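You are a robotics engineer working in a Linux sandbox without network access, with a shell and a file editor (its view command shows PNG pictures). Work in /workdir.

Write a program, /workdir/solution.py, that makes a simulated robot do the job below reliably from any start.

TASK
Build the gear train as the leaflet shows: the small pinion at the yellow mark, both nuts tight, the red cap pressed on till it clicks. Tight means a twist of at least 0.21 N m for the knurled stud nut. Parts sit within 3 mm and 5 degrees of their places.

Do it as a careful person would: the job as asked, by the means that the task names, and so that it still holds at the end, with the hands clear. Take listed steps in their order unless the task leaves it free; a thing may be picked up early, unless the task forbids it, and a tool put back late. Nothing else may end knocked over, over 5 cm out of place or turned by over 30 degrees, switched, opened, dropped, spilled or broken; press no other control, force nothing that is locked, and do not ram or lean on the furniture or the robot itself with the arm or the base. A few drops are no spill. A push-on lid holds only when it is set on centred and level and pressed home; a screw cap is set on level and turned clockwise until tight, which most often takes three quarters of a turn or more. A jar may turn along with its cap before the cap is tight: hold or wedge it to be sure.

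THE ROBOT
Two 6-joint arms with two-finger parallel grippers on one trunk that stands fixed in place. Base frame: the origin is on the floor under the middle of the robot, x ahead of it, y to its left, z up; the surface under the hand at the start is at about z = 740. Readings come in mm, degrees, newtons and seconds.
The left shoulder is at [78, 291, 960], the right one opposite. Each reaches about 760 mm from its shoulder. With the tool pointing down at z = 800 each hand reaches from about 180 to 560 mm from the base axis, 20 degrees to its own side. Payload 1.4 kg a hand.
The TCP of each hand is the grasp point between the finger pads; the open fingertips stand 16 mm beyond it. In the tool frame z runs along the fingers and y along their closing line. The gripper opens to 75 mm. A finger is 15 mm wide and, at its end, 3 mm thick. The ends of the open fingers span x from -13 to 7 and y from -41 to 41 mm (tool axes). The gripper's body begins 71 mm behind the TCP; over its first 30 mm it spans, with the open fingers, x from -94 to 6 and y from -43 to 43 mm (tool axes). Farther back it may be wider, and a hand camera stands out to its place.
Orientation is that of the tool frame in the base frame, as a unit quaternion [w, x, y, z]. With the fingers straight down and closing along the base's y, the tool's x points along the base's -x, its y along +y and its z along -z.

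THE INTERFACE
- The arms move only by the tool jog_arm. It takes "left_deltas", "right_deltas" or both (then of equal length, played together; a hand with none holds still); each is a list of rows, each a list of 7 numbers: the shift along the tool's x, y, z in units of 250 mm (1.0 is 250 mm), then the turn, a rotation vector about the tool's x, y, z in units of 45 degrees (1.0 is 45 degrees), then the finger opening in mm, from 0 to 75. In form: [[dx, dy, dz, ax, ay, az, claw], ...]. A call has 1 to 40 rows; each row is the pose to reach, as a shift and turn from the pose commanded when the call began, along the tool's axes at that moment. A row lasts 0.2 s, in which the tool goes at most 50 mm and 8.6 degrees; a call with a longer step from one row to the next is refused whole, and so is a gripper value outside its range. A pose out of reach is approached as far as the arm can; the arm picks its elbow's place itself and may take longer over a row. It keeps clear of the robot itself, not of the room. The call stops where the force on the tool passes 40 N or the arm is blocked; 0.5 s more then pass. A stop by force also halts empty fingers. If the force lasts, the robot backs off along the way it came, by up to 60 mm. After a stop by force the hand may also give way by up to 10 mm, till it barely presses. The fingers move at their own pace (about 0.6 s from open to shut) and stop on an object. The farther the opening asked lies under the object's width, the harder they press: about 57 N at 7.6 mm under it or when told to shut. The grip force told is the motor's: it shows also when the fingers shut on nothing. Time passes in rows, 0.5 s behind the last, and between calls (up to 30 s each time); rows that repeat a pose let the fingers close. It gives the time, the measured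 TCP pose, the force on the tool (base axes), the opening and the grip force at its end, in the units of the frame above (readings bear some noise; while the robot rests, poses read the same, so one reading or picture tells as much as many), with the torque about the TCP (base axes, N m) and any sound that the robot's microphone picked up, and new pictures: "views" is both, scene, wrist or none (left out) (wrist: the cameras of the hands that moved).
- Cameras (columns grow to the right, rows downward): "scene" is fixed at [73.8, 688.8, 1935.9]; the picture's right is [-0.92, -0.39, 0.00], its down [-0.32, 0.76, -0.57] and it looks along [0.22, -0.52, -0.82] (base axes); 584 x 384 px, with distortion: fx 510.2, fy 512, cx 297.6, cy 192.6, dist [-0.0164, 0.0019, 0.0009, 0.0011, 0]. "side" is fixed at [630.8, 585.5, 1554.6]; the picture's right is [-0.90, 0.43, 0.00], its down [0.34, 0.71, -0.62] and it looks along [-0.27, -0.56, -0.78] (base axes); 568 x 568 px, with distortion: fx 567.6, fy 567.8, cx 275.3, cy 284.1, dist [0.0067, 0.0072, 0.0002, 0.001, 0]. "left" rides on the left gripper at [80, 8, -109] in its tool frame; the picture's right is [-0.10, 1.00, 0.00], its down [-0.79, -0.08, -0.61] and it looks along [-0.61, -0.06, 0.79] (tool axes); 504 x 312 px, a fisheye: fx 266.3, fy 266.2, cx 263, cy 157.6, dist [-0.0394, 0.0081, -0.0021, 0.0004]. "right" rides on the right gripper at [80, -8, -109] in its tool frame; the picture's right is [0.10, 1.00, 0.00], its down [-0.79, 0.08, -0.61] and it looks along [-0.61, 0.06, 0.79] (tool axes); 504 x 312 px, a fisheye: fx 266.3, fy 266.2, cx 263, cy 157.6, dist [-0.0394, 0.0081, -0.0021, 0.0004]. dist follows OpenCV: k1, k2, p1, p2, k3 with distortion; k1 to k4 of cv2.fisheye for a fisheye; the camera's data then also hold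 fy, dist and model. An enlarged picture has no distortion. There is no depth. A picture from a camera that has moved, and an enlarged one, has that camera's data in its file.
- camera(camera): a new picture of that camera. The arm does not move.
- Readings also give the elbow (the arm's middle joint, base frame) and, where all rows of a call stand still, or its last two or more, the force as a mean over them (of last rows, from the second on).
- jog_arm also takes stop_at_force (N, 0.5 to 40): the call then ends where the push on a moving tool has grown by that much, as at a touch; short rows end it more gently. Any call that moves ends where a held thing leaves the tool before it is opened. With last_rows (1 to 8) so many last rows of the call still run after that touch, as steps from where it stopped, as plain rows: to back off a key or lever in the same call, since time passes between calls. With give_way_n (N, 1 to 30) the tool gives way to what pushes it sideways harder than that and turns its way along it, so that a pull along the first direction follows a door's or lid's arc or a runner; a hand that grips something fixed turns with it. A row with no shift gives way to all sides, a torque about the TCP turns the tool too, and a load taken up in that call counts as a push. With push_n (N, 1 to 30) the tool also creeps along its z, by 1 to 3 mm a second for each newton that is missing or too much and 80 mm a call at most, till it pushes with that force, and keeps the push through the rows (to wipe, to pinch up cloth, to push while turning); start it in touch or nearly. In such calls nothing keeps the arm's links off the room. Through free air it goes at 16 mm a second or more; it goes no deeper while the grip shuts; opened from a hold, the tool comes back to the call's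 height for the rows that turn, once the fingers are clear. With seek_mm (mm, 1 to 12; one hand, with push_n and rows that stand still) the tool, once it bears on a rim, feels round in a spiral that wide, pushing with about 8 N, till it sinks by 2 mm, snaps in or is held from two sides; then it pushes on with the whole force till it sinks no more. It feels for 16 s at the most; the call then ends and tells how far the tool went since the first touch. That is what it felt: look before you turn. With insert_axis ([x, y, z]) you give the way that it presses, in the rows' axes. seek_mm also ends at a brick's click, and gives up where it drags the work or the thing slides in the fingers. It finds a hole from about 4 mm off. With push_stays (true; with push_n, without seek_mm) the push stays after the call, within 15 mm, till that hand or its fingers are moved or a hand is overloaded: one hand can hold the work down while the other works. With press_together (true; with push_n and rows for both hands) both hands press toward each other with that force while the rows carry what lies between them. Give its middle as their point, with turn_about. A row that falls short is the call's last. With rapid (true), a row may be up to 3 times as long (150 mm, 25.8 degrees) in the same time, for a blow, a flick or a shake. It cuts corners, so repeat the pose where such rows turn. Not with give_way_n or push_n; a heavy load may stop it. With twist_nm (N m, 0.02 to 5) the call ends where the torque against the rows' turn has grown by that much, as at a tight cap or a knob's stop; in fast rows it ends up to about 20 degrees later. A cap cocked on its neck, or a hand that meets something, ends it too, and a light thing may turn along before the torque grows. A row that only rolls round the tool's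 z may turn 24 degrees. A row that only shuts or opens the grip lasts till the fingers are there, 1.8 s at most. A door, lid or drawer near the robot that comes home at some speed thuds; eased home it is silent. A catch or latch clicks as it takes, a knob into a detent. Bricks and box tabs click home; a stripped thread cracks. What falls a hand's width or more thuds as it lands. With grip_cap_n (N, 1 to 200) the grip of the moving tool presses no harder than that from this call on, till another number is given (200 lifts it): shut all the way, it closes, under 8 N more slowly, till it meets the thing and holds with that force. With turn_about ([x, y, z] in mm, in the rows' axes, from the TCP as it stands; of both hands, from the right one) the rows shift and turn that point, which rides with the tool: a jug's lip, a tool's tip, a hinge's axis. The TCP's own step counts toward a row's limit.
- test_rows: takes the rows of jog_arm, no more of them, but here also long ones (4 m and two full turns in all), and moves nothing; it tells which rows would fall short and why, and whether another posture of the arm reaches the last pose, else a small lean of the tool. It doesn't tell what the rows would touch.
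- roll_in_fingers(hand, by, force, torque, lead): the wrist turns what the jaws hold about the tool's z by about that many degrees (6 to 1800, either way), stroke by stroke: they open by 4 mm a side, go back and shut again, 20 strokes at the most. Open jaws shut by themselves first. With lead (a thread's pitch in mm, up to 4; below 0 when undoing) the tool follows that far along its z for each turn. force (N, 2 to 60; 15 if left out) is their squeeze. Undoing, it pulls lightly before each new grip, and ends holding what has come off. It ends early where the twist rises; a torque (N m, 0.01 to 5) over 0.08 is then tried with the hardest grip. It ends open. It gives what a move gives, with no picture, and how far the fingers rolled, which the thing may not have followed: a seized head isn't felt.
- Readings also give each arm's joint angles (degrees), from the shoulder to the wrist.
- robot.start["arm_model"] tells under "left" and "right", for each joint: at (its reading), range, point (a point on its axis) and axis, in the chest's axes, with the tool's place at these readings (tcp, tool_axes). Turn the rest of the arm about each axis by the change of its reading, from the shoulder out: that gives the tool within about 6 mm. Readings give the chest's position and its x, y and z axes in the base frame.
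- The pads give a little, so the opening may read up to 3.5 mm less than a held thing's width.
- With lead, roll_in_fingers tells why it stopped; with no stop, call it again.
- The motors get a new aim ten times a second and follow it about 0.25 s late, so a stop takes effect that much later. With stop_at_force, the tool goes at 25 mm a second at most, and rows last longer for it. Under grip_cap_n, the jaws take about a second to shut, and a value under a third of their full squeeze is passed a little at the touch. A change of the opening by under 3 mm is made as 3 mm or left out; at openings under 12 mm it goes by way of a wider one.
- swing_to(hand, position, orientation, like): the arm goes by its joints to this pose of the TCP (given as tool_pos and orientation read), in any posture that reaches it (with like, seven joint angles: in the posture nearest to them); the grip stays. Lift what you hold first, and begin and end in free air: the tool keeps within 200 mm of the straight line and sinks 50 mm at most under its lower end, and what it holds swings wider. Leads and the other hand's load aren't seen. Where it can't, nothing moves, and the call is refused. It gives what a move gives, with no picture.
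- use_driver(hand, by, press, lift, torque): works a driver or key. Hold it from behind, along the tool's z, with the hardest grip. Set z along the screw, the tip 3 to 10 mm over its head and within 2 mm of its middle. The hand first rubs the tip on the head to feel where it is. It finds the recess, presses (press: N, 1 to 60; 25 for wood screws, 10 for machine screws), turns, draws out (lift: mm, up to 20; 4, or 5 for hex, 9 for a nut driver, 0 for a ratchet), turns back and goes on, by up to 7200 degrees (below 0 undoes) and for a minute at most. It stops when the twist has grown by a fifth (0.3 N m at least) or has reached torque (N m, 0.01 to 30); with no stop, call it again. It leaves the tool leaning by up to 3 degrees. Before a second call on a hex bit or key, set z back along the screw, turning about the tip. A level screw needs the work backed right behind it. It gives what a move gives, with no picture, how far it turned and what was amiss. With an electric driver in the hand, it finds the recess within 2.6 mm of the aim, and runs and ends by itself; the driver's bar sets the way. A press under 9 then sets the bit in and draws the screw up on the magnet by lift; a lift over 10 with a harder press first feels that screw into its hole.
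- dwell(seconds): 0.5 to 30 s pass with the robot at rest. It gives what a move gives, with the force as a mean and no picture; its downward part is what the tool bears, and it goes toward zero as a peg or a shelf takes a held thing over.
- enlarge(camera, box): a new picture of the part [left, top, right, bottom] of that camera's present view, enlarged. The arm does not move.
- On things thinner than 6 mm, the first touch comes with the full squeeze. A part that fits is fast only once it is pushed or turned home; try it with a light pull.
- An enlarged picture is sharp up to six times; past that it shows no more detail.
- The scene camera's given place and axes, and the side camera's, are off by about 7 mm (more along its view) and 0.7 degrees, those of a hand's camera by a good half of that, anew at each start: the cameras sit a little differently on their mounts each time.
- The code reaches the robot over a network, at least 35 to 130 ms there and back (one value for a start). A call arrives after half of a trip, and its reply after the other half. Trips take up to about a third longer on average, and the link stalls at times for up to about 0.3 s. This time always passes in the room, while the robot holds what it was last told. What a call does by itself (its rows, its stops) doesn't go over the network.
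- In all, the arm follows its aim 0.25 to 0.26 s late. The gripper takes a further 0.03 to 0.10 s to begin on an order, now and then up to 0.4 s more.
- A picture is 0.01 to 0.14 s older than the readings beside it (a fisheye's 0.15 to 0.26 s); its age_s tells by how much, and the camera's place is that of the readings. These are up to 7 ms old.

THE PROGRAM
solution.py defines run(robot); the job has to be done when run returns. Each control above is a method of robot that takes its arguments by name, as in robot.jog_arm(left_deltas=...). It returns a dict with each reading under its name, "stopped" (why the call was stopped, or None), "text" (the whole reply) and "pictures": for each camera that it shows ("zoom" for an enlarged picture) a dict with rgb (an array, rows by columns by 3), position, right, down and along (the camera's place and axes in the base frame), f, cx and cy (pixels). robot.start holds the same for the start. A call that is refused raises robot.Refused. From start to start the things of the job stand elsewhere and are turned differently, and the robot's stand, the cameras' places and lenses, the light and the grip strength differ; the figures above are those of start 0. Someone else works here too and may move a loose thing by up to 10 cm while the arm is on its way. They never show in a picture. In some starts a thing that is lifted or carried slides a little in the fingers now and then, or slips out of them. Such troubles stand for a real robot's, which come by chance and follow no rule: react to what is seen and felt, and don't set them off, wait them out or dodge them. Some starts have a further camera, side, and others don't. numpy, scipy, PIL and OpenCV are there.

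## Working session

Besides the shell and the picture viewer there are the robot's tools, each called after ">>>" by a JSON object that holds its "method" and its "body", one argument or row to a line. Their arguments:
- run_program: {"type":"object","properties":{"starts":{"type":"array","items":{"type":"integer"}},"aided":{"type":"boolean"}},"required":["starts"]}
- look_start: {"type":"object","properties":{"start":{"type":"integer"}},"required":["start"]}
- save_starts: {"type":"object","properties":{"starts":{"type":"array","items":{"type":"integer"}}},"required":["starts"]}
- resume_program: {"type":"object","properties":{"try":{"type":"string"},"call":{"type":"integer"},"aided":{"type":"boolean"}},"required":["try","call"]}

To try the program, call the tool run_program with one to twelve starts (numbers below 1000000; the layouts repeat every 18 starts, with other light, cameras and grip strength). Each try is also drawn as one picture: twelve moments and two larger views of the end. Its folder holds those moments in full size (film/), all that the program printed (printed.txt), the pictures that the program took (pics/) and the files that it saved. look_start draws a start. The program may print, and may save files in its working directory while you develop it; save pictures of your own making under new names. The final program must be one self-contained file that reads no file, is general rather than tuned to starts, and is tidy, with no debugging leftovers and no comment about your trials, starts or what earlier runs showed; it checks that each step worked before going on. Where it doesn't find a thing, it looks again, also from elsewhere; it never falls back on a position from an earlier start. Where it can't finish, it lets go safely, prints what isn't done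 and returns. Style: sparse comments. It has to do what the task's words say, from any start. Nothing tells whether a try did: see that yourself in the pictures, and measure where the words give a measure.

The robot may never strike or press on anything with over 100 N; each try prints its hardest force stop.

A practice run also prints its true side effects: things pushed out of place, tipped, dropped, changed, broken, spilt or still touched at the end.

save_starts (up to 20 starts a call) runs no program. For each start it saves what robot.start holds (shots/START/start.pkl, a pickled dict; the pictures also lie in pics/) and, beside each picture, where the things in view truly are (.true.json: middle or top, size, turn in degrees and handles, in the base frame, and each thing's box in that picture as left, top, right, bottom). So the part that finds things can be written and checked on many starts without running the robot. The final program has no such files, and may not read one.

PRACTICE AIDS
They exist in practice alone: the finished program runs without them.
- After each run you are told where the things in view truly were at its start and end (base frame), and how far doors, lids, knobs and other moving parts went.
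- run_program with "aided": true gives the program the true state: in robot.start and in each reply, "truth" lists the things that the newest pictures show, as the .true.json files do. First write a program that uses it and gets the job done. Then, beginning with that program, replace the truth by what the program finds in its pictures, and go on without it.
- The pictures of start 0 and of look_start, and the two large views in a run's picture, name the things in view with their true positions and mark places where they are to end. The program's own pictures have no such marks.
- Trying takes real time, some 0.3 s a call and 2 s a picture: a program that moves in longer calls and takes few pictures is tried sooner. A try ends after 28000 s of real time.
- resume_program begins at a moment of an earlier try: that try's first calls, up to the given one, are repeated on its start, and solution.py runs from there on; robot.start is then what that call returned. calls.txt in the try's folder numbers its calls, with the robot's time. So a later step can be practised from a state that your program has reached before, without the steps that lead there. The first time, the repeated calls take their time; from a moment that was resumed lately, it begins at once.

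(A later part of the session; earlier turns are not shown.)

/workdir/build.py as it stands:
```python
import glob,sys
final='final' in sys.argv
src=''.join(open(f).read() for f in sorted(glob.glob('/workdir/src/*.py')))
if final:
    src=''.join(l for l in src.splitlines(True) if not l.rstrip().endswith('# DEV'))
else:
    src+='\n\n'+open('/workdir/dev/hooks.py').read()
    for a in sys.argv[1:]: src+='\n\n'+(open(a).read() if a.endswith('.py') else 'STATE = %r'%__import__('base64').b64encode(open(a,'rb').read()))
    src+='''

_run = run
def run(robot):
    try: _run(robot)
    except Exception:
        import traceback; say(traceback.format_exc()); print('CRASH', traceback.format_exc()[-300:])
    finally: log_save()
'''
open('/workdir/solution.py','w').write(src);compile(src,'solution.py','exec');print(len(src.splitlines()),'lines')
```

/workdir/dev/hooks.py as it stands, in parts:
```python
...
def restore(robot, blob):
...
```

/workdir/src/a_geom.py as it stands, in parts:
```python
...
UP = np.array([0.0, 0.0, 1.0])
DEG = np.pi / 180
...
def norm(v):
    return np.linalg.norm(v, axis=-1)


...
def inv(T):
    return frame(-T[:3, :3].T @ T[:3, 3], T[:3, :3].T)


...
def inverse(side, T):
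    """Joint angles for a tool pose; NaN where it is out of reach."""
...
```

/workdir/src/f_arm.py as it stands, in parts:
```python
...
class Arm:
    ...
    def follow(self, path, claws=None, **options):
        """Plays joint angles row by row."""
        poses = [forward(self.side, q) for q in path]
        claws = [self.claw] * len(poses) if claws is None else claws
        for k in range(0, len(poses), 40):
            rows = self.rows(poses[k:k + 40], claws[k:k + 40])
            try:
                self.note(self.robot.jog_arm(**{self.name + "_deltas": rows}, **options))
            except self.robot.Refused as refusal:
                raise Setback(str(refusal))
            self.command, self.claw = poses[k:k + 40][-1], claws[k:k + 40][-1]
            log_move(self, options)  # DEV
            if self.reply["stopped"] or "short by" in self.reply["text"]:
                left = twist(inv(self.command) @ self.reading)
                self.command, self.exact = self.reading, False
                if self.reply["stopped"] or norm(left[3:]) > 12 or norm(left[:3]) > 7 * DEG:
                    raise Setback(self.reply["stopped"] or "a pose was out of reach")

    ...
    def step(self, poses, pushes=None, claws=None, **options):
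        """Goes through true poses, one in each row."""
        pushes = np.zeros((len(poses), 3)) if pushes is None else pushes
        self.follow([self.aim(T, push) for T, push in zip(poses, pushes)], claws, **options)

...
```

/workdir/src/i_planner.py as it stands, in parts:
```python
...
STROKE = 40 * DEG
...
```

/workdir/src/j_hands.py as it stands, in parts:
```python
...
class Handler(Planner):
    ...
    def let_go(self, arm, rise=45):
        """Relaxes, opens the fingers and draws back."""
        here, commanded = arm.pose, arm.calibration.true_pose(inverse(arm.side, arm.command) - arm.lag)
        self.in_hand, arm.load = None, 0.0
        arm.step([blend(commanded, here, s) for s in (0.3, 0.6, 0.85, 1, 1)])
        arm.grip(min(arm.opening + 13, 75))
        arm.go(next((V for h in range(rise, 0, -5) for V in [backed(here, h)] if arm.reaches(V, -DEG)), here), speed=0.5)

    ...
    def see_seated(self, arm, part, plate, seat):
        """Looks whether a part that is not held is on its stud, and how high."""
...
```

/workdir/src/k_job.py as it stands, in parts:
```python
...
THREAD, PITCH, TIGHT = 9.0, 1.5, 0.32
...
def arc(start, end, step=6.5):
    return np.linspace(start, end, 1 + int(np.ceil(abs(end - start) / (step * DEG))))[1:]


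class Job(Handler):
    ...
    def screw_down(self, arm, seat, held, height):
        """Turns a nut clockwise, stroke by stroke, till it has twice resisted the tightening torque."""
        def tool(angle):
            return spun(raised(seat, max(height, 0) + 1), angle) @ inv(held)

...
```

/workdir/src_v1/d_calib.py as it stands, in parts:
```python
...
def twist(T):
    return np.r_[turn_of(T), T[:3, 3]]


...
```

```bash
cd /workdir; cat src/j_hands.py src/k_job.py
```

```text
# ---------------------------------------------------------------- handling parts

SQUEEZE = 45


def stud_top(name, seat):
    """How far above a seat the stud ends."""
    return Plate.studs[1 if name == "tie bar" else round(seat[1, 3] / 52)] - seat[2, 3]


class Handler(Planner):
    """in_hand is the arm, the part and its pose in the tool frame for as long as a part is being carried."""
    in_hand = None

    def see_loose(self, arm, part):
        """Measures where a part lies that is under the hand."""
        view = arm.view(part.middle, part.shape.radius + 28)
        hiders = [arm.fingers] + self.around(part, part.place)
        if lean(part.pose) > 4 * DEG:
            merit, T = fit_tumbled(view, part.name, part.pose, hiders, 10)
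            found = merit > 0.65
            log_fit(part.name, T, merit=merit, what="loose")  # DEV
            say("tumbled", part.name, merit, (T - part.pose)[:3, 3], lean(T) / DEG)  # DEV
        else:
            score, fit = fit_standing(view, part.name, upright(part.pose), hiders, 16)
            T, clear = upright(fit.pose), score > 0.16 and fit.support > 0.65
            found = clear or score > 0.12 and fit.support > 0.45 and looks_like(view, part.name, T)
            log_fit(part.name, fit.pose, score=score, support=fit.support, what="loose")  # DEV
            say("loose", part.name, score, fit.support, (fit.pose - part.pose)[:3, 3], fit.pose[2, 3] - TABLE, tint(view, part.shape, fit.pose)[:3])  # DEV
        if not found:
            part.lost = True
            raise Setback(f"the {part.name} is not where it was seen")
        return T

    def pick(self, part, plan):
        """Takes a loose part; gives its pose in the hand."""
        arm, before = plan.arm, part.pose
        self.attempts.append(plan.pick)
        self.use(arm)
        arm.claw = plan.gap
        tips = apply(plan.pick, PAD_TIP)
        rise = max(30, 10 - headroom(tips[None], self.work_blocks(), 70), TABLE + 53 - tips[2])
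        if not (out_of_sight(backed(plan.pick, rise) @ arm.mount, part.place) and self.face(arm, part.place, 200, slant=0)):
            arm.settle(backed(plan.pick, rise))
        part.pose = self.see_loose(arm, part)
        swung = frame(part.place, turn(np.cross(before[:3, 2], part.pose[:3, 2])) @ before[:3, :3])
        period = {"tie bar": 360, "pinion": 22.5, "double gear": 22.5}.get(part.name, 1e-6) * DEG
        change = spun(swung, wrap(heading((inv(swung) @ part.pose)[:, 0]), period)) @ inv(before)
        if norm(part.place - before[:3, 3]) > 12 or norm(turn_of(change)) > 15 * DEG or before[:3, 2] @ part.pose[:3, 2] < 0:
            raise Setback(f"the {part.name} lies otherwise than planned for")
        T = change @ plan.pick
        for allowed in (1.5, 1.9, 2.3):
            if arm.miss(backed(T, rise)) > allowed:
                arm.settle(backed(T, rise))
        arm.step([backed(T, rise * s) for s in (0.9, 0.72, 0.5, 0.3, 0.15, 0.05, 0, 0, 0)])
        say("at grasp", twist(inv(T) @ arm.pose)[3:], arm.force)  # DEV
        part.lost = True
        arm.grip(0, SQUEEZE if part.name != "cap" else 25)
        say("gripped", arm.opening, arm.reply[arm.name + "_grasp_force"], twist(inv(T) @ arm.pose)[3:])  # DEV
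        span = part.kind.span(inv(part.pose) @ T)
        if not min(span, part.kind.width) - 5 < arm.opening < span + 5:
            raise Setback(f"the {part.name} was missed")
        held = inv(arm.pose) @ part.pose
        held[1, 3] = (inv(T) @ part.pose)[1, 3]
        self.in_hand, arm.load, arm.holding = (arm, part, held), part.kind.weight, min(span, part.kind.width)
        return held

    def check_hold(self, arm, kind):
        if arm.empty:
            raise Setback(f"the {kind.name} slipped out of the hand")

    def carry(self, arm, part, held, goal):
        """Takes the held part to just over a tool pose, no higher than is needed to clear things on the way."""
        points = np.vstack([apply(held, part.shape.skin), hand_points(arm.side, arm.opening)])
        blocks = [PLATFORM] + self.work_blocks(part)
        poses = arm.track([arm.pose, *arm.detour(arm.pose, goal, points), goal])
        places = np.array([T[:3, 3] for T in poses])
        z = places[:, 2] + [24 - headroom(apply(T, points), blocks, 14) for T in poses]
        z[[0, -1]] = np.maximum(z, places[:, 2])[[0, -1]]
        way = np.r_[0, np.cumsum(norm(np.diff(places[:, :2], axis=0)))]
        z = (z - np.abs(way[:, None] - way)).max(1)
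        z = np.minimum(np.maximum.accumulate(z), np.maximum.accumulate(z[::-1])[::-1])
        path = [arm.aim(V) for T, h in zip(poses, z) for V in [raised(T, h - T[2, 3])] if arm.reaches(V)]
        if len(path) < 2:
            raise Setback("there is no way to carry the " + part.name)
        arm.follow(arm.route(path[:1]) + arm.pace(path))
        self.check_hold(arm, part.kind)

    def let_go(self, arm, rise=45):
        """Relaxes, opens the fingers and draws back."""
        here, commanded = arm.pose, arm.calibration.true_pose(inverse(arm.side, arm.command) - arm.lag)
        self.in_hand, arm.load = None, 0.0
        arm.step([blend(commanded, here, s) for s in (0.3, 0.6, 0.85, 1, 1)])
        arm.grip(min(arm.opening + 13, 75))
        arm.go(next((V for h in range(rise, 0, -5) for V in [backed(here, h)] if arm.reaches(V, -DEG)), here), speed=0.5)

    def set_down(self, arm, part, held, place):
        self.carry(arm, part, held, place)
        arm.settle(raised(place, 20))
        arm.step([raised(place, h) for h in (17, 13, 9, 5, 2, -1, -4, -4)])
        part.pose = arm.pose @ held
        self.let_go(arm, 55)
        part.lost = lean(part.pose) > 4 * DEG

    def see_held(self, arm, part, held):
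        """Measures anew how the part lies in the hand; gives that pose and the picture."""
        shape, guess, tool = part.shape, arm.pose @ held, arm.pose
        view = arm.view(apply(guess, UP * (shape.height / 2 - 4)), max(shape.radius, shape.height / 2) + 14)
        hiders, spins, best = [arm.fingers], wrap(turns(shape), shape.pitch or 1), (0.0, held)
        for reach, shifts, tips in ((8, (-2, 0, 2), (0,)), (14, (-8, -4, 0, 4, 8), range(-24, 25, 6))):
            poses = [spun(tool @ frame(UP * d, rot(1, t * DEG)) @ held, a) for a in spins for d in shifts for t in tips]
            score, T, shift = sweep(view, shape, poses, reach, hiders)
            T = slide(view, T, shift, view.camera[:3, 2], UP * shape.height * 0.6)
            axes = Rotation.from_matrix(np.c_[np.cross(tool[:3, 1], T[:3, 2]), tool[:3, 1], T[:3, 2]]).as_matrix()
            sigma = [0.7, 2.5, 8 if shape.pitch else 1.5 if shape.period else 0.01, 4, 2, 4]
            fit = Fit([view], shape, T, sigma, [2, 1.2, 0.8, 0.5, 0.4], hiders, frame(apply(T, UP * shape.height / 2), axes))
            new = inv(tool) @ fit.pose
            log_fit(part.name, fit.pose, score=score, support=fit.support, what="held")  # DEV
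            say("held", part.name, score, fit.support, (new - held)[:3, 3], turn_of(new @ inv(held)) / DEG, arm.opening)  # DEV
            if score > 0.1 and fit.support > best[0]:
                best = fit.support, new
            if best[0] > 0.8:
                break
        if best[0] < 0.5:
            raise Setback(f"the {part.name} does not lie in the hand as it should")
        self.in_hand = arm, part, best[1]
        return best[1], view

    def see_plate(self, arm, guess, hiders=(), close=()):
        """The plate's pose as this hand sees it from here."""
        view = arm.view(apply(guess, UP * 10), 135)
        fit = fit_plate([view, *close], guess, self.fitted, [arm.fingers, *hiders], arm.pose, 8)
        log_fit("plate", fit.pose, back=1 + len(close), support=fit.support)  # DEV
        say("plate", fit.support, fit.count, (fit.pose - guess)[:3, 3], turn_of(fit.pose @ inv(guess)) / DEG)  # DEV
        if fit.support < 0.45 or fit.count < 60:
            self.plate_lost = True
            raise Setback("the plate is not where it was seen")
        return fit.pose

    def line_up(self, arm, part, held, seat, hover):
        """Brings the held part to hover over its seat; gives the plate as this hand sees it, the seat and the hold."""
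        plate = self.plate
        for attempt in range(6):
            target = plate @ raised(seat, hover) @ inv(held)
            arm.settle(target)
            self.check_hold(arm, part.kind)
            before, (held, close) = held, self.see_held(arm, part, held)
            if part.name != "tie bar":
                seat = spun(seat, heading((inv(before) @ held)[:, 0]))
            plate = self.see_plate(arm, plate, [(part.shape, arm.pose @ held)], [close])
            off = inv(plate @ seat) @ arm.pose @ held
            say("off", off[:3, 3] - UP * hover, off[:2, 2] / DEG, heading(off[:, 0]) / DEG, "miss", twist(inv(target) @ arm.pose)[3:], arm.lag / DEG)  # DEV
            error = norm(off[:2, 3]) + (52 * abs(heading(off[:, 0])) if part.name == "tie bar" else 0)
            if error < 0.6 + 0.2 * attempt and lean(off) < 1.5 * DEG:
                break
        return plate, seat, held

    def height(self, arm, seat, held):
        off = inv(seat) @ arm.pose @ held
        say("   at", off[:3, 3], off[:2, 2] / DEG, arm.force)  # DEV
        return off[2, 3]

    def wriggle(self, arm, seat, held, height):
        """Rubs a part that is held up to and fro across its stud, under a light push, and turns it a little."""
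        t = np.linspace(0, 1, 39)
        side = 3.5 * np.sin(6 * np.pi * t) * np.interp(t, [0, 0.3, 1], [0.4, 1, 1])
        pushes = np.c_[side * np.cos(np.pi * t), side * np.sin(np.pi * t), -2.5 + 0 * t]
        arm.step([spun(raised(seat, height), a) @ inv(held) for a in 5 * DEG * np.sin(4 * np.pi * t)], pushes)

    def slide_on(self, arm, seat, held, ledges, end):
        """Lowers the held part past the heights at which it may catch, down to end; tells whether it got there."""
        last = self.height(arm, seat, held)
        for aim, limit in [(h - 9, h - 4) for h in ledges if h - 4 > end + 2] + [(end - 6, end + 1.9)]:
            heights = np.linspace(last, aim, 2 + int(abs(last - aim) / 4))[1:]
            arm.step([raised(seat, h) @ inv(held) for h in [*heights, aim]])
            last, now = aim, self.height(arm, seat, held)
            if now > limit:
                say("WRIGGLE", aim)  # DEV
                self.wriggle(arm, seat, held, now)
                arm.step([raised(seat, aim) @ inv(held)] * 2)
                if self.height(arm, seat, held) > limit:
                    return False
        return True

    def see_seated(self, arm, part, plate, seat):
        """Looks whether a part that is not held is on its stud, and how high."""
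        shape, top = part.shape, stud_top(part.name, seat)
        view = arm.view(apply(plate @ seat, UP * (shape.height + top / 2) / 2), max(shape.radius, top / 2) + 22)
        plate = self.see_plate(arm, plate, [(shape, plate @ seat)], [view])
        score, fit = fit_on_stud(view, part.name, plate @ seat, [arm.fingers, (Plate(self.fitted), plate)], top)
        off = inv(plate @ seat) @ fit.pose
        log_fit(part.name, fit.pose, back=2, score=score, support=fit.support, what="seated")  # DEV
        say("SEATED", part.name, score, fit.support, off[:3, 3], off[:2, 2] / DEG, heading(off[:, 0]) / DEG, tint(view, shape, fit.pose)[:3])  # DEV
        part.lost = score < 0.14 or fit.support < 0.64 or norm(off[:2, 3]) > 3.5
        part.rise = None if part.lost else off[2, 3]
        if not part.lost:
            part.pose = upright(self.plate @ seat @ off)


# ---------------------------------------------------------------- the job

THREAD, PITCH, TIGHT = 9.0, 1.5, 0.32


class GiveUp(Exception):
    pass


def arc(start, end, step=6.5):
    return np.linspace(start, end, 1 + int(np.ceil(abs(end - start) / (step * DEG))))[1:]


class Job(Handler):
    searches = 0

    def screw_down(self, arm, seat, held, height):
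        """Turns a nut clockwise, stroke by stroke, till it has twice resisted the tightening torque."""
        def tool(angle):
            return spun(raised(seat, max(height, 0) + 1), angle) @ inv(held)

        arm.lag, resisted = arm.lag - APPROACH * FRICTION, 0
        angle, gap = 0.0, KINDS["nut"].width + 13
        for stroke in range(int(height / PITCH * np.pi / STROKE) + 14):
            arm.grip(gap)
            arm.resync()
            for start, allowed in ((angle, 2.5), (STROKE - 15 * DEG, 3), (STROKE - 15 * DEG, 4), (STROKE - 15 * DEG, 6)):
                way = np.r_[arc(angle, start), arc(start, STROKE), STROKE, STROKE]
                arm.step([tool(a) for a in way])
                angle = STROKE
                arm.learn(tool(STROKE), 0.7)
                say("   return", twist(inv(tool(STROKE)) @ arm.pose)[3:], arm.miss(tool(STROKE)))  # DEV
                if arm.miss(tool(STROKE)) < allowed:
                    break
            else:
                raise Setback("the hand does not settle round the nut")
            arm.grip(0, SQUEEZE)
            self.check_hold(arm, KINDS["nut"])
            way = np.r_[arc(STROKE, -STROKE, 2 if resisted else 6.5), -STROKE]
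            try:
                arm.step([tool(a) for a in way], [-3 * UP * (height > THREAD - 1.5)] * len(way), twist_nm=TIGHT)
                resisted = 0
            except Setback:
                if "torque grew" not in str(arm.reply["stopped"]):
                    raise
                resisted += 1
            off = inv(seat) @ arm.pose @ held
            say("   stroke", stroke, height, off[:3, 3], heading(off[:, 0]) / DEG, arm.torque, arm.force, arm.opening)  # DEV
            angle = heading(off[:, 0])
            height -= PITCH * (STROKE - angle) / (2 * np.pi)
            if resisted == 2:
                return
        raise Setback("the nut does not get tight")

    def press_home(self, arm, seat, held):
        here, last = raised(seat, self.height(arm, seat, held)) @ inv(held), 0
        for force in (4, 8, 11, 14, 17, 20, 24, 28):
            if not arm.clicked:
                arm.step([here] * 5, np.outer(np.minimum(np.linspace(last, 2 * force - last, 6)[1:], force), -UP))
                last = force
                say("cap", force, self.height(arm, seat, held))  # DEV
        arm.step([here] * 5, np.outer(np.linspace(last, 0, 5), -UP))
        if not arm.clicked:
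            raise Setback("the cap did not click")

    def put_on(self, arm, part, held, seat):
        """Slides the held part onto its stud; gives the plate as this hand sees it, the seat and the hold."""
        top, z = stud_top(part.name, seat), seat[2, 3]
        ledges = {"bush": [top], "tie bar": [top], "double gear": [42 - z, 16 - z], "nut": [], "cap": []}.get(part.name, [42 - z])
        end = {"nut": THREAD, "cap": 5}.get(part.name, 0)
        if part.rise is None:
            self.carry(arm, part, held, self.plate @ raised(seat, top + 5) @ inv(held))
        for attempt in range(5):
            if part.rise is None:
                plate, seat, held = self.line_up(arm, part, held, seat, top + 5)
            else:
                plate = raised(part.pose, -part.rise) @ inv(seat)
            if part.rise is not None and part.rise < end + 1.5 or self.slide_on(arm, plate @ seat, held, ledges, end):
                return plate, seat, held
            part.rise = None
            arm.go(plate @ raised(seat, top + 12) @ inv(held), speed=0.4)
            seat = spun(seat, 0.37 * part.shape.pitch)
        raise Setback(f"the {part.name} would not go onto its stud")

    def mount(self, part, plan, seat):
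        """Takes a part, slides it onto its stud, fastens it where that is asked for, lets go and looks."""
        arm, held = plan.arm, self.pick(part, plan)
        if part.name != "tie bar":
            seat = frame(seat[:3, 3], upright(inv(self.plate) @ plan.place @ held)[:3, :3])
        arm.clicked, lag = False, arm.lag
        plate, seat, held = self.put_on(arm, part, held, seat)
        self.in_hand, part.pose = None, plate @ seat
        checkpoint(self, part=part, arm=arm, plate=plate, seat=seat, held=held)  # DEV
        try:
            if part.name == "nut":
                self.screw_down(arm, plate @ seat, held, THREAD if part.rise is None else part.rise)
            if part.name == "cap":
                self.press_home(arm, plate @ seat, held)
            part.fastened = True
            self.let_go(arm)
        finally:
            arm.lag = lag
        self.see_seated(arm, part, plate, seat)
        part.lost = not part.seated

    def recover(self):
        """After a setback: puts down what is still held, opens both hands and lifts them clear."""
        if self.in_hand:
            (arm, part, held), self.in_hand = self.in_hand, None
            part.pose, part.rise = arm.pose @ held, None
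            if not arm.empty and "left the tool" not in str(arm.reply["stopped"]):
                options = [o for spot in self.free_spots(part)[:12] for o in self.setting_down(part, Plan(0, arm, arm.pose), spot)]
                if options:
                    self.set_down(arm, part, held, min(options, key=lambda o: o[0].cost + lean(o[1]) / DEG)[0].place)
            else:
                part.pose = frame([*part.place[:2], TABLE])
        for arm in self.arms:
            arm.load = 0.0
            if arm.claw < 10:
                arm.grip(min(max(arm.opening + 13, 40), 75))
            if arm.overhead(arm.pose):
                arm.go(*arm.overhead(arm.pose), speed=0.6)

    def locate(self, part, seat):
        """Finds a part that has got lost: on its stud, if it was near that, or else anywhere."""
        spot = (self.plate @ seat)[:3, 3] + UP * 15
        if norm((part.place - spot)[:2]) < 90:
            for arm in self.arms_for(spot):
                if part.lost and self.face(arm, spot, 190, 0, 20):
                    self.see_seated(arm, part, self.plate, seat)
        if part.lost:
            part.fastened = False
            if not self.find_again(part, -35 * self.searches):
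                self.searches += 1
                if self.searches > 1:
                    raise GiveUp(f"the {part.name} is nowhere to be seen")
                self.survey()

    def advance(self, name, seat):
        """Does the next thing that is needed to get a part onto its seat; tells whether one is there."""
        if self.plate_lost:
            self.find_plate_again()
        parts = [p for p in self.loose if p.name == name]
        for part in parts:
            if part.lost:
                self.locate(part, seat)
                return False
        parts = [p for p in parts if p.rise is not None] or [p for p in parts if self.over_plate(p.middle, 0)] or parts
        part = parts[0]
        if part.seated and (part.fastened or name not in ("nut", "cap")):
            self.loose.remove(part)
            part.pose = frame(seat[:3, 3], (inv(self.plate) @ part.pose)[:3, :3])
            self.fitted.append(part)
            return True
        plan, part = min(((self.plan(p, seat), p) for p in parts), key=lambda option: option[0].cost)
        if plan.cost < np.inf:
            say("PLAN", name, plan.cost, plan.arm.name, plan.gap, np.degrees(plan.arm.calibration.joints(plan.pick)), np.degrees(plan.arm.calibration.joints(plan.place)))  # DEV
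            self.mount(part, plan, seat)
            return False
        plan = self.staging(part, seat)
        if plan.cost == np.inf:
            part, plan = self.making_room(part)
        if plan.cost == np.inf:
            raise GiveUp(f"the {name} is out of reach")
        say("STAGE", part.name, plan.cost, plan.arm.name, plan.gap, plan.place[:3, 3], lean(part.pose) / DEG, lean(plan.place @ inv(plan.pick) @ part.pose) / DEG)  # DEV
        self.set_down(plan.arm, part, self.pick(part, plan), plan.place)
        return False

    def persist(self, what, action, tries):
        """Repeats an action till it reports success, recovering from setbacks on the way."""
        upset = False
        for _ in range(tries):
            try:
                if upset:
                    self.recover()
                upset = False
                if action():
                    return
            except Setback as setback:
                upset = True
                say("SETBACK", setback)  # DEV
                print(f"{what}: {str(setback)[:70]}")
        raise GiveUp(f"{what} did not work out")

    def assemble(self):
        self.persist("finding the cameras", self.find_cameras, 3)
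        self.persist("finding the plate", self.find_plate, 3)
        self.persist("calibrating the arms", self.calibrate_arms, 3)
        self.find_leaflet()
        shifts = [-40, 40, 0]
        self.persist("finding the parts", lambda: not shifts or self.survey(shifts.pop()), 5)
        for name, stud, z in STEPS:
            seat = frame([0, 52 * stud, z], rot(2, -90 * DEG))
            self.persist(f"fitting the {name}", lambda: self.advance(name, seat), 24)

    def withdraw(self):
        self.recover()
        for arm in self.arms:
            self.park(arm)
        return True


def run(robot):
    job = Job(robot)
    log_start(robot)  # DEV
    try:
        job.assemble()
        print("The gear train is built.")
    except GiveUp as reason:
        print(f"Stopped: {reason}. Not fitted: {', '.join(name for name, _, _ in STEPS[len(job.fitted):])}.")
    finally:
        try:
            job.persist("clearing the hands", job.withdraw, 4)
        except GiveUp as reason:
            print(f"Stopped: {reason}.")
```

```bash
cd /workdir; ls runs | tail -25; grep -n -B6 -A6 "out of reach" runs/028_start191/trace.txt | cut -c1-220; grep -n "short by" -r runs/028_start191/calls.txt | cut -c1-400 | head
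```

```text
023_start5
024_start13
024_start5
025_start129
025_start142
025_start154
025_start156
025_start157
025_start158
025_start159
025_start161
026_start154
027_start154
028_start180
028_start181
028_start182
028_start183
028_start184
028_start185
028_start186
028_start187
028_start188
028_start189
028_start190
028_start191
325- 1060 c471 p130    return [-6.33  0.77 -2.75] 7.43
326- 1062 c472 p130    return [-5.03 -1.39 -3.39] 6.48
327- 1064 c473 p130    return [0.18 0.45 0.  ] 0.59
328- 1071 c475 p130    stroke 0 9.00 [ 0.63 -2.9   7.2 ] -38.93 0.06 [-1.3  0.8  1.2] 26.30
329- 1076 c477 p130    return [-0.05  1.08  0.3 ] 1.25
330- 1081 c479 p130    stroke 1 8.67 [ 0.94 -2.97  6.91] -39.24 0.06 [-4.7  2.1  1. ] 26.80
331: 1082 c480 p130   reply left None ["left hand out of reach, approached as far as the arm can: row 1 (row 1: the arm can't take that pose from this posture; short by 0.0 mm and 4.0 degrees)"]
332: 1082 c480 p130 SETBACK a pose was out of reach
333- 1095 c485 p132 plate 0.78 335 [ 0.39  0.57 -0.07] [ 0.06 -0.32  0.06]
334- 1095 c485 p132 SEATED nut 0.22 0.83 [ 0.18 -0.27  9.15] [-0.06 -0.39] 0.00 [ 0.13 -0.18  0.35]
335- 1095 c485 p132 PLAN nut 2.84 right 50 [23.7  48.47 65.74 51.21 -0.12  5.06] [23.7  48.97 66.97 49.48 -0.12  5.06]
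336- 1098 c487 p133 loose nut 0.24 0.86 [-0.86  0.49  0.31] 83.46 [ 0.3  -0.2   0.41]
337- 1107 c490 p133 at grasp [-0.22  0.22 -1.09] [-0.1 -0.2  1.2]
338- 1108 c491 p133 gripped 26.50 42.30 [-0.16 -0.    1.27]
```

```bash
cd /workdir; awk 'length>120 {print FILENAME":"FNR": "length}' src/*.py | wc -l; awk 'length>120 && !/# DEV/ {print FILENAME":"FNR": "length}' src/*.py
```

```text
46
src/b_shapes.py:55: 129
src/b_shapes.py:137: 124
src/b_shapes.py:184: 128
src/b_shapes.py:187: 124
src/c_vision.py:24: 121
src/e_find.py:22: 128
src/e_find.py:40: 129
src/e_find.py:54: 123
src/e_find.py:76: 124
src/e_find.py:77: 133
src/e_find.py:154: 126
src/e_find.py:162: 122
src/e_find.py:233: 123
src/e_find.py:243: 126
src/f_arm.py:128: 125
src/f_arm.py:181: 124
src/g_plan.py:65: 132
src/g_plan.py:91: 127
src/g_plan.py:125: 127
src/h_bench.py:41: 121
src/h_bench.py:50: 131
src/h_bench.py:100: 129
src/h_bench.py:162: 125
src/h_bench.py:260: 126
src/h_bench.py:261: 134
src/h_bench.py:268: 129
src/h_bench.py:287: 124
src/i_planner.py:34: 122
src/i_planner.py:57: 123
src/i_planner.py:81: 121
src/i_planner.py:116: 125
src/j_hands.py:45: 124
src/j_hands.py:51: 125
src/j_hands.py:97: 121
src/j_hands.py:118: 125
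src/k_job.py:29: 121
src/k_job.py:71: 130
src/k_job.py:114: 131
```

```bash
cd /workdir; sed -n 305,345p runs/028_start191/trace.txt | cut -c1-260; grep -n "short by" runs/02[58]*/trace.txt | cut -c1-330 | head -60
```

```text
 1012 c445 p121    stroke 28 -0.02 [ 1.57 -1.09  1.39] 38.78 -0.07 [-1.5  0.4 -1.1] 26.60
 1017 c450 p123 plate 0.80 300 [-1.03 -2.16  1.21] [ 0.02  0.05 -0.29]
 1017 c450 p123 SEATED nut 0.25 0.91 [ 0.29 -0.74  4.07] [-0.51 -0.07] 0.00 [ 0.26 -0.2   0.38]
 1023 c454 p125 plate 0.85 362 [-0.2   0.67 -0.59] [ 0.03 -0.07  0.05]
 1023 c454 p125 SEATED nut 0.24 0.91 [-0.27 -0.28  0.33] [-0.16 -0.24] -0.00 [ 0.29 -0.08  0.25]
 1023 c454 p125 PLAN nut 8.95 left 50 [-18.98  57.31  75.75   4.32   2.06   1.82] [-42.29  50.69  69.9   16.62   1.41   0.84]
 1028 c456 p126 loose nut 0.26 0.95 [-0.6  -1.86 -1.71] -1.71 [ 0.27 -0.18  0.32]
 1034 c458 p126 at grasp [ 1.34  0.3  -0.24] [ 0.  -1.   0.6]
 1035 c459 p126 gripped 26.80 41.70 [1.69 0.4  0.11]
 1042 c462 p127 held nut 0.17 0.91 [-0.04  0.07  1.27] [ 0.01  0.08 -0.01] 26.80
 1042 c463 p128 plate 0.83 229 [-1.03 -0.08  0.21] [ 0.05 -0.11  0.44]
 1042 c463 p128 off [ 1.12  0.19 -0.81] [0.   0.19] -0.16 miss [ 0.14 -0.12 -0.47] [ 0.27  1.05 -0.12  0.06  0.34  0.44]
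 1045 c465 p129 held nut 0.18 0.92 [ 0.08  0.01 -0.09] [ 0.01  0.09 -0.01] 26.80
 1045 c466 p130 plate 0.83 229 [ 0.03 -0.24  0.14] [-0.02  0.06 -0.12]
 1045 c466 p130 off [-0.03 -0.45 -0.64] [0.15 0.08] -0.16 miss [-0.01 -0.47  0.66] [0.25 0.96 0.   0.01 0.17 0.38]
 1045 c466 p130    at [-0.03 -0.45 18.46] [0.15 0.08] [-0.2  0.6  0. ]
 1047 c467 p130    at [ 1.14 -0.3  11.34] [-0.1   0.19] [-1.2 -0.8  5. ]
 1047 c467 p130 WRIGGLE 3.00
 1056 c469 p130    at [-0.64 -0.65  8.66] [0.25 0.13] [-1.8  0.6  4.7]
 1056 c469 p130 checkpoint 469
 1060 c471 p130    return [-6.33  0.77 -2.75] 7.43
 1062 c472 p130    return [-5.03 -1.39 -3.39] 6.48
 1064 c473 p130    return [0.18 0.45 0.  ] 0.59
 1071 c475 p130    stroke 0 9.00 [ 0.63 -2.9   7.2 ] -38.93 0.06 [-1.3  0.8  1.2] 26.30
 1076 c477 p130    return [-0.05  1.08  0.3 ] 1.25
 1081 c479 p130    stroke 1 8.67 [ 0.94 -2.97  6.91] -39.24 0.06 [-4.7  2.1  1. ] 26.80
 1082 c480 p130   reply left None ["left hand out of reach, approached as far as the arm can: row 1 (row 1: the arm can't take that pose from this posture; short by 0.0 mm and 4.0 degrees)"]
 1082 c480 p130 SETBACK a pose was out of reach
 1095 c485 p132 plate 0.78 335 [ 0.39  0.57 -0.07] [ 0.06 -0.32  0.06]
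 1095 c485 p132 SEATED nut 0.22 0.83 [ 0.18 -0.27  9.15] [-0.06 -0.39] 0.00 [ 0.13 -0.18  0.35]
 1095 c485 p132 PLAN nut 2.84 right 50 [23.7  48.47 65.74 51.21 -0.12  5.06] [23.7  48.97 66.97 49.48 -0.12  5.06]
 1098 c487 p133 loose nut 0.24 0.86 [-0.86  0.49  0.31] 83.46 [ 0.3  -0.2   0.41]
 1107 c490 p133 at grasp [-0.22  0.22 -1.09] [-0.1 -0.2  1.2]
 1108 c491 p133 gripped 26.50 42.30 [-0.16 -0.    1.27]
 1108 c491 p133 checkpoint 491
 1112 c493 p133    return [-1.5  -0.73 -3.69] 4.43
 1114 c494 p133    return [-1.22 -0.38 -1.44] 2.05
 1119 c496 p133    stroke 0 9.15 [ 0.54  2.13 11.26] -39.10 0.06 [-0.8 -0.6  4.6] 26.80
 1124 c498 p133    return [1.1  0.38 2.27] 2.74
 1126 c499 p133    return [-0.17 -1.03  4.22] 4.51
 1128 c500 p133    return [2.21 1.04 3.72] 4.68
runs/025_start159/trace.txt:332: 1006 c475 p137   reply left None ["left hand out of reach, approached as far as the arm can: row 1 (row 1: the arm can't take that pose from this posture; short by 0.0 mm and 3.0 degrees)"]
runs/028_start191/trace.txt:331: 1082 c480 p130   reply left None ["left hand out of reach, approached as far as the arm can: row 1 (row 1: the arm can't take that pose from this posture; short by 0.0 mm and 4.0 degrees)"]
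```

```bash
cd /workdir; sed -n 474,486p runs/028_start191/calls.txt | cut -c1-420; cat dev/t46.py; python dev/t46.py 028_start191 1060 1095
```

```text
474 1066.0 s jog_arm
475 1071.0 s jog_arm
476 1072.3 s jog_arm
477 1075.9 s jog_arm
478 1077.5 s jog_arm
479 1080.8 s jog_arm
480 1082.2 s jog_arm
481 1083.6 s jog_arm
482 1089.2 s jog_arm
483 1095.0 s jog_arm
484 1095.0 s enlarge
485 1095.1 s enlarge
486 1098.5 s jog_arm
from lib import *
L=raw('/workdir/runs/'+sys.argv[1]);t0,t1=float(sys.argv[2]),float(sys.argv[3])
for e in L:
    if e['kind']=='move' and t0<=e['time']<=t1:
        s=1 if e['arm']=='left' else -1;qc=inverse(s,e['command'])
        print('%.0f'%e['time'],e['arm'],'cmd',qc/DEG,'q-cmd',(e['q']-qc)/DEG,e['claw'],e['opening'],e['force'],[x[60:200] for x in e['extra']],e['stopped'])
1060 left cmd [-48.35  57.49  52.9   35.16 -26.97 -37.24] q-cmd [ 0.32 -1.22  1.62 -1.27  0.74  0.66] 41 40.9 [-1.   1.5 -0.9] [] None
1062 left cmd [-48.52  58.06  52.29  35.86 -27.18 -37.6 ] q-cmd [ 0.15 -0.9   0.42 -0.35  0.5   0.4 ] 41 40.9 [-1.8  2.2  0. ] [] None
1064 left cmd [-48.52  58.25  52.7   35.71 -27.16 -37.68] q-cmd [ 0.2  -0.77  0.46 -0.19  0.62  0.51] 41 40.9 [-3.3  4.1  0.6] [] None
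1066 left cmd [-48.52  58.25  52.7   35.71 -27.16 -37.68] q-cmd [ 0.06 -0.68  0.4  -0.46  0.5   0.22] 0 26.3 [ 0.4 -0.7  1.5] [] None
1071 left cmd [-36.88  61.42  49.67  40.96  27.07  38.68] q-cmd [-0.2  -2.34  1.16 -3.87  0.38 -0.99] 0 26.3 [-1.3  0.8  1.2] [] None
1072 left cmd [-36.88  61.42  49.67  40.96  27.07  38.68] q-cmd [-0.11 -1.39  1.09 -1.53  0.4  -0.53] 41 41.2 [-2.7  2.  -0.1] [] None
1076 left cmd [-48.55  58.23  52.85  35.49 -27.23 -37.78] q-cmd [ 0.19 -0.96  0.94 -0.57  0.3   0.51] 41 41.2 [-2.2  4.1 -0.2] [] None
1078 left cmd [-48.55  58.23  52.85  35.49 -27.23 -37.78] q-cmd [ 0.13 -0.67  0.39 -0.48  0.7   0.11] 0 26.8 [-2.4  2.2  0.2] [] None
1081 left cmd [-36.89  61.55  49.41  41.12  27.27  38.65] q-cmd [-0.15 -1.91  0.33 -3.16  0.38 -0.62] 0 26.8 [-4.7  2.1  1. ] [] None
1082 left cmd [-36.89  61.55  49.41  41.12  27.27  38.65] q-cmd [-0.26 -1.89  0.28 -3.4   0.4  -0.55] 41 40.9 [ 1.4 -2.3  0.5] ["w 1 (row 1: the arm can't take that pose from this posture; short by 0.0 mm and 4.0 degrees)"] None
1084 left cmd [-36.87  60.21  40.12  47.66  27.95  38.44] q-cmd [ 0.17 -4.4  15.82 -9.73 -0.71  0.19] 41 40.9 [-1.3  0.  -1. ] [] None
1089 left cmd [ 21.03  -1.4  112.96  58.18   3.1   20.23] q-cmd [ 2.55 -0.21  5.23 -4.64  0.64  2.56] 41 40.9 [-1.2 -1.7 -0.5] [] None
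1095 right cmd [24.27 53.72 40.8  68.46  0.04  4.43] q-cmd [-0.09 -0.87  0.78 -0.41 -0.34 -0.13] 40.9 40.9 [-2.6 -1.4 -0.4] [] None
```

```bash
cd /workdir; cp -r src src_v2; python - <<'E'
p='src/f_arm.py';s=open(p).read()
old='''                left = twist(inv(self.command) @ self.reading)
                self.command, self.exact = self.reading, False
                if self.reply["stopped"] or norm(left[3:]) > 12 or norm(left[:3]) > 7 * DEG:
'''
new='''                arrived = np.abs(inverse(self.side, self.command) - self.lag - self.q).max() < 4.5 * DEG
                self.command, self.exact = self.reading, False
                if self.reply["stopped"] or not arrived:
'''
assert old in s
open(p,'w').write(s.replace(old,new))
E
cat dev/x7.py; ls runs/028_start191 | head -40; python dev/t46.py 025_start159 995 1012; python build.py dev/x7.py runs/028_start191/state_469.pkl
```

```text
def run(robot):
    b, m = restore(robot, STATE); arm, seat, held, plate = m['arm'], m['seat'], m['held'], m['plate']
    S = plate @ seat; arm.holding = 28
    b.screw_down(arm, S, held, THREAD)
    tool = lambda a: spun(raised(S, 1), a * DEG) @ inv(held)
    arm.grip(41); arm.resync()
    for k in range(2):
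        arm.step([tool(a) for a in (35, 30, 25, 20, 15, 12, 10, 10, 10)[4 * k:]]); arm.learn(tool(10), 0.7)
    out = []
    for a in (9, 8, 7):
        arm.step([tool(a)] * 4); out.append('%.1f:%.2f/%.2f' % (a, heading((inv(S) @ arm.pose @ held)[:, 0]) / DEG, arm.torque))
    print('free', ' '.join(out)); out = []
    arm.grip(0, SQUEEZE)
    for a in np.arange(7, -9, -0.5):
        arm.step([tool(a)] * 4); out.append('%.1f:%.2f/%.2f' % (a, heading((inv(S) @ arm.pose @ held)[:, 0]) / DEG, arm.torque))
    print('held', ' '.join(out))
calls.txt
film
film.png
log.pkl
pics
printed.txt
solution.py
state_108.pkl
state_135.pkl
state_159.pkl
state_190.pkl
state_222.pkl
state_267.pkl
state_302.pkl
state_326.pkl
state_469.pkl
state_491.pkl
state_639.pkl
state_67.pkl
state_85.pkl
trace.txt
996 left cmd [-48.33  57.38  52.13  55.49  12.35  33.24] q-cmd [-0.08 -0.73  0.02 -0.46 -0.07 -0.57] 41 40.8 [-0.5 -1.3  1.6] [] None
999 left cmd [-51.06  57.79  48.56  58.35 -13.19 -46.06] q-cmd [ 0.25 -0.89  0.73 -0.52  0.13  0.35] 41 40.8 [-2.2  3.4 -1. ] [] None
1001 left cmd [-51.06  57.79  48.56  58.35 -13.19 -46.06] q-cmd [ 0.21 -0.44 -0.24 -0.16  0.43  0.28] 0 26.2 [ 1.6 -0.5  1.1] [] None
1004 left cmd [-48.38  57.27  52.55  55.18  12.55  33.25] q-cmd [-0.15 -1.66 -0.37 -1.54 -0.27 -0.82] 0 26.2 [-2.   2.4  3.3] [] None
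1006 left cmd [-48.38  57.27  52.55  55.18  12.55  33.25] q-cmd [-0.19 -1.8  -0.38 -1.51 -0.3  -0.86] 41 41.2 [ 1.4 -1.   0.8] ["w 1 (row 1: the arm can't take that pose from this posture; short by 0.0 mm and 3.0 degrees)"] None
1007 left cmd [-48.28  56.2   42.83  62.98  12.63  32.69] q-cmd [ 0.09 -3.18 12.36 -7.91 -0.24  0.2 ] 41 41.2 [ 0.8 -0.9 -1.1] [] None
2077 lines
```

```bash
cd /workdir; cp src_v2/f_arm.py src/f_arm.py; python - <<'E'
p='src/k_job.py';s=open(p).read()
old='''            way = np.r_[arc(STROKE, -STROKE, 2 if resisted else 6.5), -STROKE]
            try:
                arm.step([tool(a) for a in way], [-3 * UP * (height > THREAD - 1.5)] * len(way), twist_nm=TIGHT)
'''
new='''            way = np.r_[arc(STROKE, -STROKE, 2 if resisted else 6.5), -STROKE, -STROKE]
            push = 3 * (height > THREAD - 1.5) * np.r_[np.ones(len(way) - 2), 0.4, 0]
            try:
                arm.step([tool(a) for a in way], np.outer(push, -UP), twist_nm=TIGHT)
'''
assert old in s
open(p,'w').write(s.replace(old,new))
E
cat > dev/x8.py <<'E'
def run(robot):
    b, m = restore(robot, STATE); arm, seat, held, plate, part = m['arm'], m['seat'], m['held'], m['plate'], m['part']
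    S = plate @ seat; arm.holding = 28
    b.screw_down(arm, S, held, THREAD)
    b.let_go(arm)
    b.see_seated(arm, part, plate, seat)
    print('rise', part.rise)
E
python build.py dev/x8.py runs/028_start191/state_469.pkl
```

```text
2069 lines
```

>>> {"method": "resume_program", "body": {
  "try": "028_start191",
  "call": 469
}}

```text
start 191: the program ran to its end; ended at 1362 s after 124 calls; force stops 0; side effects: none; picture: runs/029_start191/film.png
truly, at the start (base frame, mm): bronze gear bush middle [402.0, 371.0, 761.0], turned 69.0 degrees; bronze gear bush middle [365.0, 64.0, 761.0], turned 50.0 degrees; bronze gear bush middle [383.0, 297.0, 761.0], turned -13.0 degrees; small pinion middle [476.0, 156.0, 746.0], turned 83.0 degrees; short spacer middle [489.0, 331.0, 746.0], turned 17.0 degrees; long spacer middle [608.0, 244.0, 752.0], turned 102.0 degrees; double gear middle [391.0, -122.0, 758.0], turned 4.0 degrees; brass gear middle [459.0, -400.0, 752.0], turned -104.0 degrees; orange tie bar middle [624.0, -189.0, 745.0], turned -76.0 degrees; knurled stud nut middle [566.0, 107.0, 749.0], turned -32.0 degrees; knurled stud nut middle [627.0, 102.0, 749.0], turned -177.0 degrees; red dust cap middle [468.0, -319.0, 748.0], turned -174.0 degrees; green gear quadrant middle [505.0, -50.0, 784.0], turned -90.0 degrees
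truly, at the end (base frame, mm): bronze gear bush middle [505.0, -102.0, 783.0], turned -18.0 degrees; bronze gear bush middle [505.0, -50.0, 783.0], turned 27.0 degrees; bronze gear bush middle [505.0, 2.0, 783.0], turned -51.0 degrees; small pinion middle [505.0, 2.0, 772.0], turned 1.0 degrees; short spacer middle [505.0, -102.0, 772.0], turned -49.0 degrees; long spacer middle [505.0, 2.0, 790.0], turned 27.0 degrees; double gear middle [505.0, -50.0, 784.0], turned 47.0 degrees; brass gear middle [505.0, -102.0, 791.0], turned -46.0 degrees; orange tie bar middle [505.0, -50.0, 809.0], turned -90.0 degrees; knurled stud nut middle [505.0, 2.0, 823.0], turned -61.0 degrees; knurled stud nut middle [505.0, -102.0, 823.0], turned 145.0 degrees; red dust cap middle [468.0, -319.0, 748.0], turned -174.0 degrees; green gear quadrant middle [505.0, -50.0, 784.0], turned -90.0 degrees; leaflet middle [835.0, 36.0, 873.0], turned -80.0 degrees
rise 0.9885530484910987
```

```bash
cd /workdir; cut -c1-200 runs/029_start191/trace.txt | head -40; tail -12 runs/029_start191/trace.txt | cut -c1-200; python dev/t46.py 029_start191 1060 1110 | cut -c1-200
```

```text
 1060 c471 p130    return [-6.58  0.75 -3.35] 7.86
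 1062 c472 p130    return [-1.82 -0.2  -0.85] 2.11
 1068 c474 p130    stroke 0 9.00 [ 1.9  -3.39 10.47] -39.16 0.06 [-4.2  2.1 -0.9] 26.30
 1074 c476 p130    return [-1.18  0.23 -0.03] 1.29
 1079 c478 p130    stroke 1 8.67 [ 1.73 -3.17  9.29] -39.21 0.06 [-2.6  1.   0.2] 26.80
 1084 c480 p130    return [ 0.39 -0.09 -0.44] 0.76
 1090 c482 p130    stroke 2 8.34 [ 1.04 -1.82  8.12] -39.22 0.07 [-3.2  1.5 -0.3] 26.60
 1095 c484 p130    return [-0.11  0.53 -0.79] 1.08
 1101 c486 p130    stroke 3 8.01 [ 0.85 -1.86  7.56] -39.14 0.03 [-5.2  3.6 -0.4] 26.30
 1106 c488 p130    return [0.32 0.2  0.7 ] 0.89
 1112 c490 p130    stroke 4 7.68 [ 1.73 -3.49  6.6 ] -39.07 0.03 [-4.   2.2 -0.8] 26.80
 1118 c492 p130    return [-0.34 -0.64 -0.78] 1.21
 1123 c494 p130    stroke 5 7.35 [ 1.42 -2.96  7.17] -39.13 0.05 [-3.   0.8  0.9] 26.60
 1128 c496 p130    return [-0.56 -0.21 -0.48] 0.80
 1134 c498 p130    stroke 6 7.02 [ 1.33 -3.32  7.48] -38.64 0.09 [-2.4  0.4  0.2] 26.30
 1138 c500 p130    return [0.1  0.19 0.11] 0.28
 1143 c502 p130    stroke 7 6.69 [ 1.34 -2.7   5.76] -39.03 0.04 [-3.7  0.7 -0.6] 26.80
 1148 c504 p130    return [ 0.17 -0.59  0.27] 0.74
 1154 c506 p130    stroke 8 6.36 [ 1.97 -3.77  6.17] -39.21 0.00 [-1.7  2.6 -0.1] 26.30
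 1158 c508 p130    return [0.49 0.33 0.87] 1.15
 1164 c510 p130    stroke 9 6.03 [ 1.47 -2.8   5.36] -38.83 0.05 [-3.2  1.3  0.8] 26.50
 1168 c512 p130    return [-0.2   0.25  0.67] 0.85
 1174 c514 p130    stroke 10 5.71 [ 1.67 -3.14  5.41] -38.93 0.05 [-2.7  0.8  0.8] 26.80
 1179 c516 p130    return [0.79 0.38 0.12] 0.97
 1184 c518 p130    stroke 11 5.38 [ 1.05 -2.59  4.32] -38.91 -0.01 [-1.8  2.3  0.4] 26.50
 1189 c520 p130    return [-0.6  -0.61 -0.92] 1.29
 1194 c522 p130    stroke 12 5.05 [ 1.05 -2.74  5.12] -38.80 0.01 [-2.4  2.   0.4] 26.80
 1199 c524 p130    return [0.46 0.21 0.23] 0.61
 1204 c526 p130    stroke 13 4.72 [ 1.09 -2.6   4.52] -38.88 0.02 [-3.4  2.1 -0.7] 26.60
 1209 c528 p130    return [ 0.55  0.49 -0.03] 0.77
 1214 c530 p130    stroke 14 4.39 [ 1.55 -2.72  4.22] -38.96 0.04 [-3.6  1.7 -0.2] 26.30
 1219 c532 p130    return [-0.07 -0.79 -0.43] 0.97
 1224 c534 p130    stroke 15 4.06 [ 1.35 -2.66  4.41] -39.08 0.07 [-3.2  1.2 -0.6] 26.80
 1229 c536 p130    return [-0.6  -0.11  0.22] 0.79
 1234 c538 p130    stroke 16 3.73 [ 1.42 -3.14  3.69] -39.03 0.05 [-2.3  1.4 -0.2] 26.60
 1240 c540 p130    return [-0.11  0.16  0.15] 0.30
 1245 c542 p130    stroke 17 3.40 [ 1.4  -3.    3.61] -39.36 0.06 [-3.5  1.4  0.1] 26.30
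 1250 c544 p130    return [-1.62  0.72  0.  ] 1.90
 1255 c546 p130    stroke 18 3.07 [ 2.01 -3.87  3.35] -39.34 0.09 [-2.7  1.7  0.6] 26.80
 1260 c548 p130    return [ 1.8   0.02 -0.35] 2.04
 1323 c573 p130    return [-0.74 -1.49 -0.38] 1.81
 1328 c575 p130    stroke 25 0.77 [ 1.56 -3.44  1.44] -39.01 0.02 [-2.5  2.8 -0.2] 26.30
 1333 c577 p130    return [ 0.34 -0.64 -0.13] 0.81
 1338 c579 p130    stroke 26 0.44 [ 1.15 -3.04  0.63] -38.80 0.07 [-3.   2.  -0.5] 26.80
 1344 c581 p130    return [-1.64  0.02 -0.88] 1.94
 1348 c583 p130   reply left stopped in row 8 (left hand): the torque grew by the amount asked; the commanded pose is now the measured one ['stopped in row 8 (left hand): the torque grew by the amount
 1348 c583 p130    stroke 27 0.11 [ 3.57 -2.88  1.92] -3.53 -0.08 [1.4 0.  0. ] 26.30
 1353 c586 p130    return [ 0.95 -0.26  0.08] 1.07
 1358 c588 p130   reply left stopped in row 10 (left hand): the torque grew by the amount asked; the commanded pose is now the measured one ['stopped in row 10 (left hand): the torque grew by the amou
 1358 c588 p130    stroke 28 -0.07 [ 2.8  -0.41  0.19] 26.11 -0.08 [-0.6  1.3 -1.3] 26.50
 1362 c593 p132 plate 0.80 202 [-1.74 -1.52  1.77] [ 0.05 -0.18 -0.17]
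 1362 c593 p132 SEATED nut 0.23 0.92 [-0.19  0.11  0.99] [-0.44  0.08] 0.00 [-0.24 -0.15  0.33]
1060 left cmd [-48.35  57.49  52.9   35.16 -26.97 -37.24] q-cmd [ 0.27 -1.15  1.33 -0.9   0.56  0.39] 41 40.9 [-2.2  2.5 -0.6] [] None
1062 left cmd [-48.54  58.19  52.3   35.83 -27.12 -37.53] q-cmd [ 0.18 -0.81  0.76 -0.47  0.39  0.37] 41 40.9 [-2.3  3.1  0.2] [] None
1064 left cmd [-48.54  58.19  52.3   35.83 -27.12 -37.53] q-cmd [ 0.16 -0.67  0.45 -0.4   0.66  0.16] 0 26.3 [0.4 0.5 0.6] [] None
1068 left cmd [-36.88  60.19  48.59  39.56  28.03  38.85] q-cmd [-0.22 -0.68  0.64 -1.23 -0.52 -0.9 ] 0 26.3 [-4.2  2.1 -0.9] [] None
1070 left cmd [-36.88  60.19  48.59  39.56  28.03  38.85] q-cmd [-0.34 -0.48  0.15 -0.83 -0.53 -0.81] 41 41.2 [-0.8  0.4 -0.6] [] None
1074 left cmd [-48.54  58.23  52.51  35.72 -27.06 -37.64] q-cmd [ 0.26 -0.57  0.22 -0.07  0.47  0.55] 41 41.2 [-2.5  3.6  0.4] [] None
1075 left cmd [-48.54  58.23  52.51  35.72 -27.06 -37.64] q-cmd [ 0.17 -0.51  0.09 -0.18  0.65  0.08] 0 26.8 [ 0.2 -0.5  0.7] [] None
1079 left cmd [-36.93  60.05  49.07  39.2   27.99  38.69] q-cmd [-0.14 -0.76  0.92 -1.52 -0.43 -0.68] 0 26.8 [-2.6  1.   0.2] [] None
1080 left cmd [-36.93  60.05  49.07  39.2   27.99  38.69] q-cmd [-0.15 -0.61  0.65 -0.42 -0.4  -0.69] 41 40.9 [-2.9  2.  -0.9] [] None
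1084 left cmd [-48.6   58.1   52.99  35.37 -27.1  -37.8 ] q-cmd [ 0.26 -1.17  1.46 -1.04  0.72  0.55] 41 40.9 [-3.   3.7  0. ] [] None
1085 left cmd [-48.6   58.1   52.99  35.37 -27.1  -37.8 ] q-cmd [ 0.13 -0.78  0.61 -0.49  0.61  0.32] 0 26.8 [-0.1  1.7 -0.2] [] None
1090 left cmd [-36.95  60.41  48.43  39.69  27.81  38.64] q-cmd [-0.18 -0.73  0.75 -1.   -0.76 -0.36] 0 26.6 [-3.2  1.5 -0.3] [] None
1091 left cmd [-36.95  60.41  48.43  39.69  27.81  38.64] q-cmd [-0.22 -0.71  0.63 -0.92 -0.84 -0.29] 41 40.7 [-1.2  0.   0.6] [] None
1095 left cmd [-48.62  58.46  52.34  35.86 -27.27 -37.84] q-cmd [ 0.26 -1.17  1.27 -0.71  0.68  0.81] 41 40.7 [-3.3  4.  -1. ] [] None
1096 left cmd [-48.62  58.46  52.34  35.86 -27.27 -37.84] q-cmd [ 0.07 -0.85  0.79 -0.58  0.53  0.44] 0 26.3 [-1.4  2.5 -0.3] [] None
1101 left cmd [-36.95  60.55  48.36  39.6   27.78  38.45] q-cmd [-0.1  -0.77  0.79 -0.92 -0.48 -0.33] 0 26.3 [-5.2  3.6 -0.4] [] None
1103 left cmd [-36.95  60.55  48.36  39.6   27.78  38.45] q-cmd [-0.31 -0.72  0.56 -0.78 -0.68 -0.4 ] 41 41.2 [-0.5  0.   0.7] [] None
1106 left cmd [-48.62  58.6   52.27  35.77 -27.31 -38.04] q-cmd [ 0.22 -1.18  1.59 -1.16  0.47  0.84] 41 41.2 [-2.2  3.1 -0.2] [] None
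1108 left cmd [-48.62  58.6   52.27  35.77 -27.31 -38.04] q-cmd [ 0.21 -0.63  0.28 -0.26  0.72  0.46] 0 26.8 [-0.7  2.3 -0.1] [] None
```

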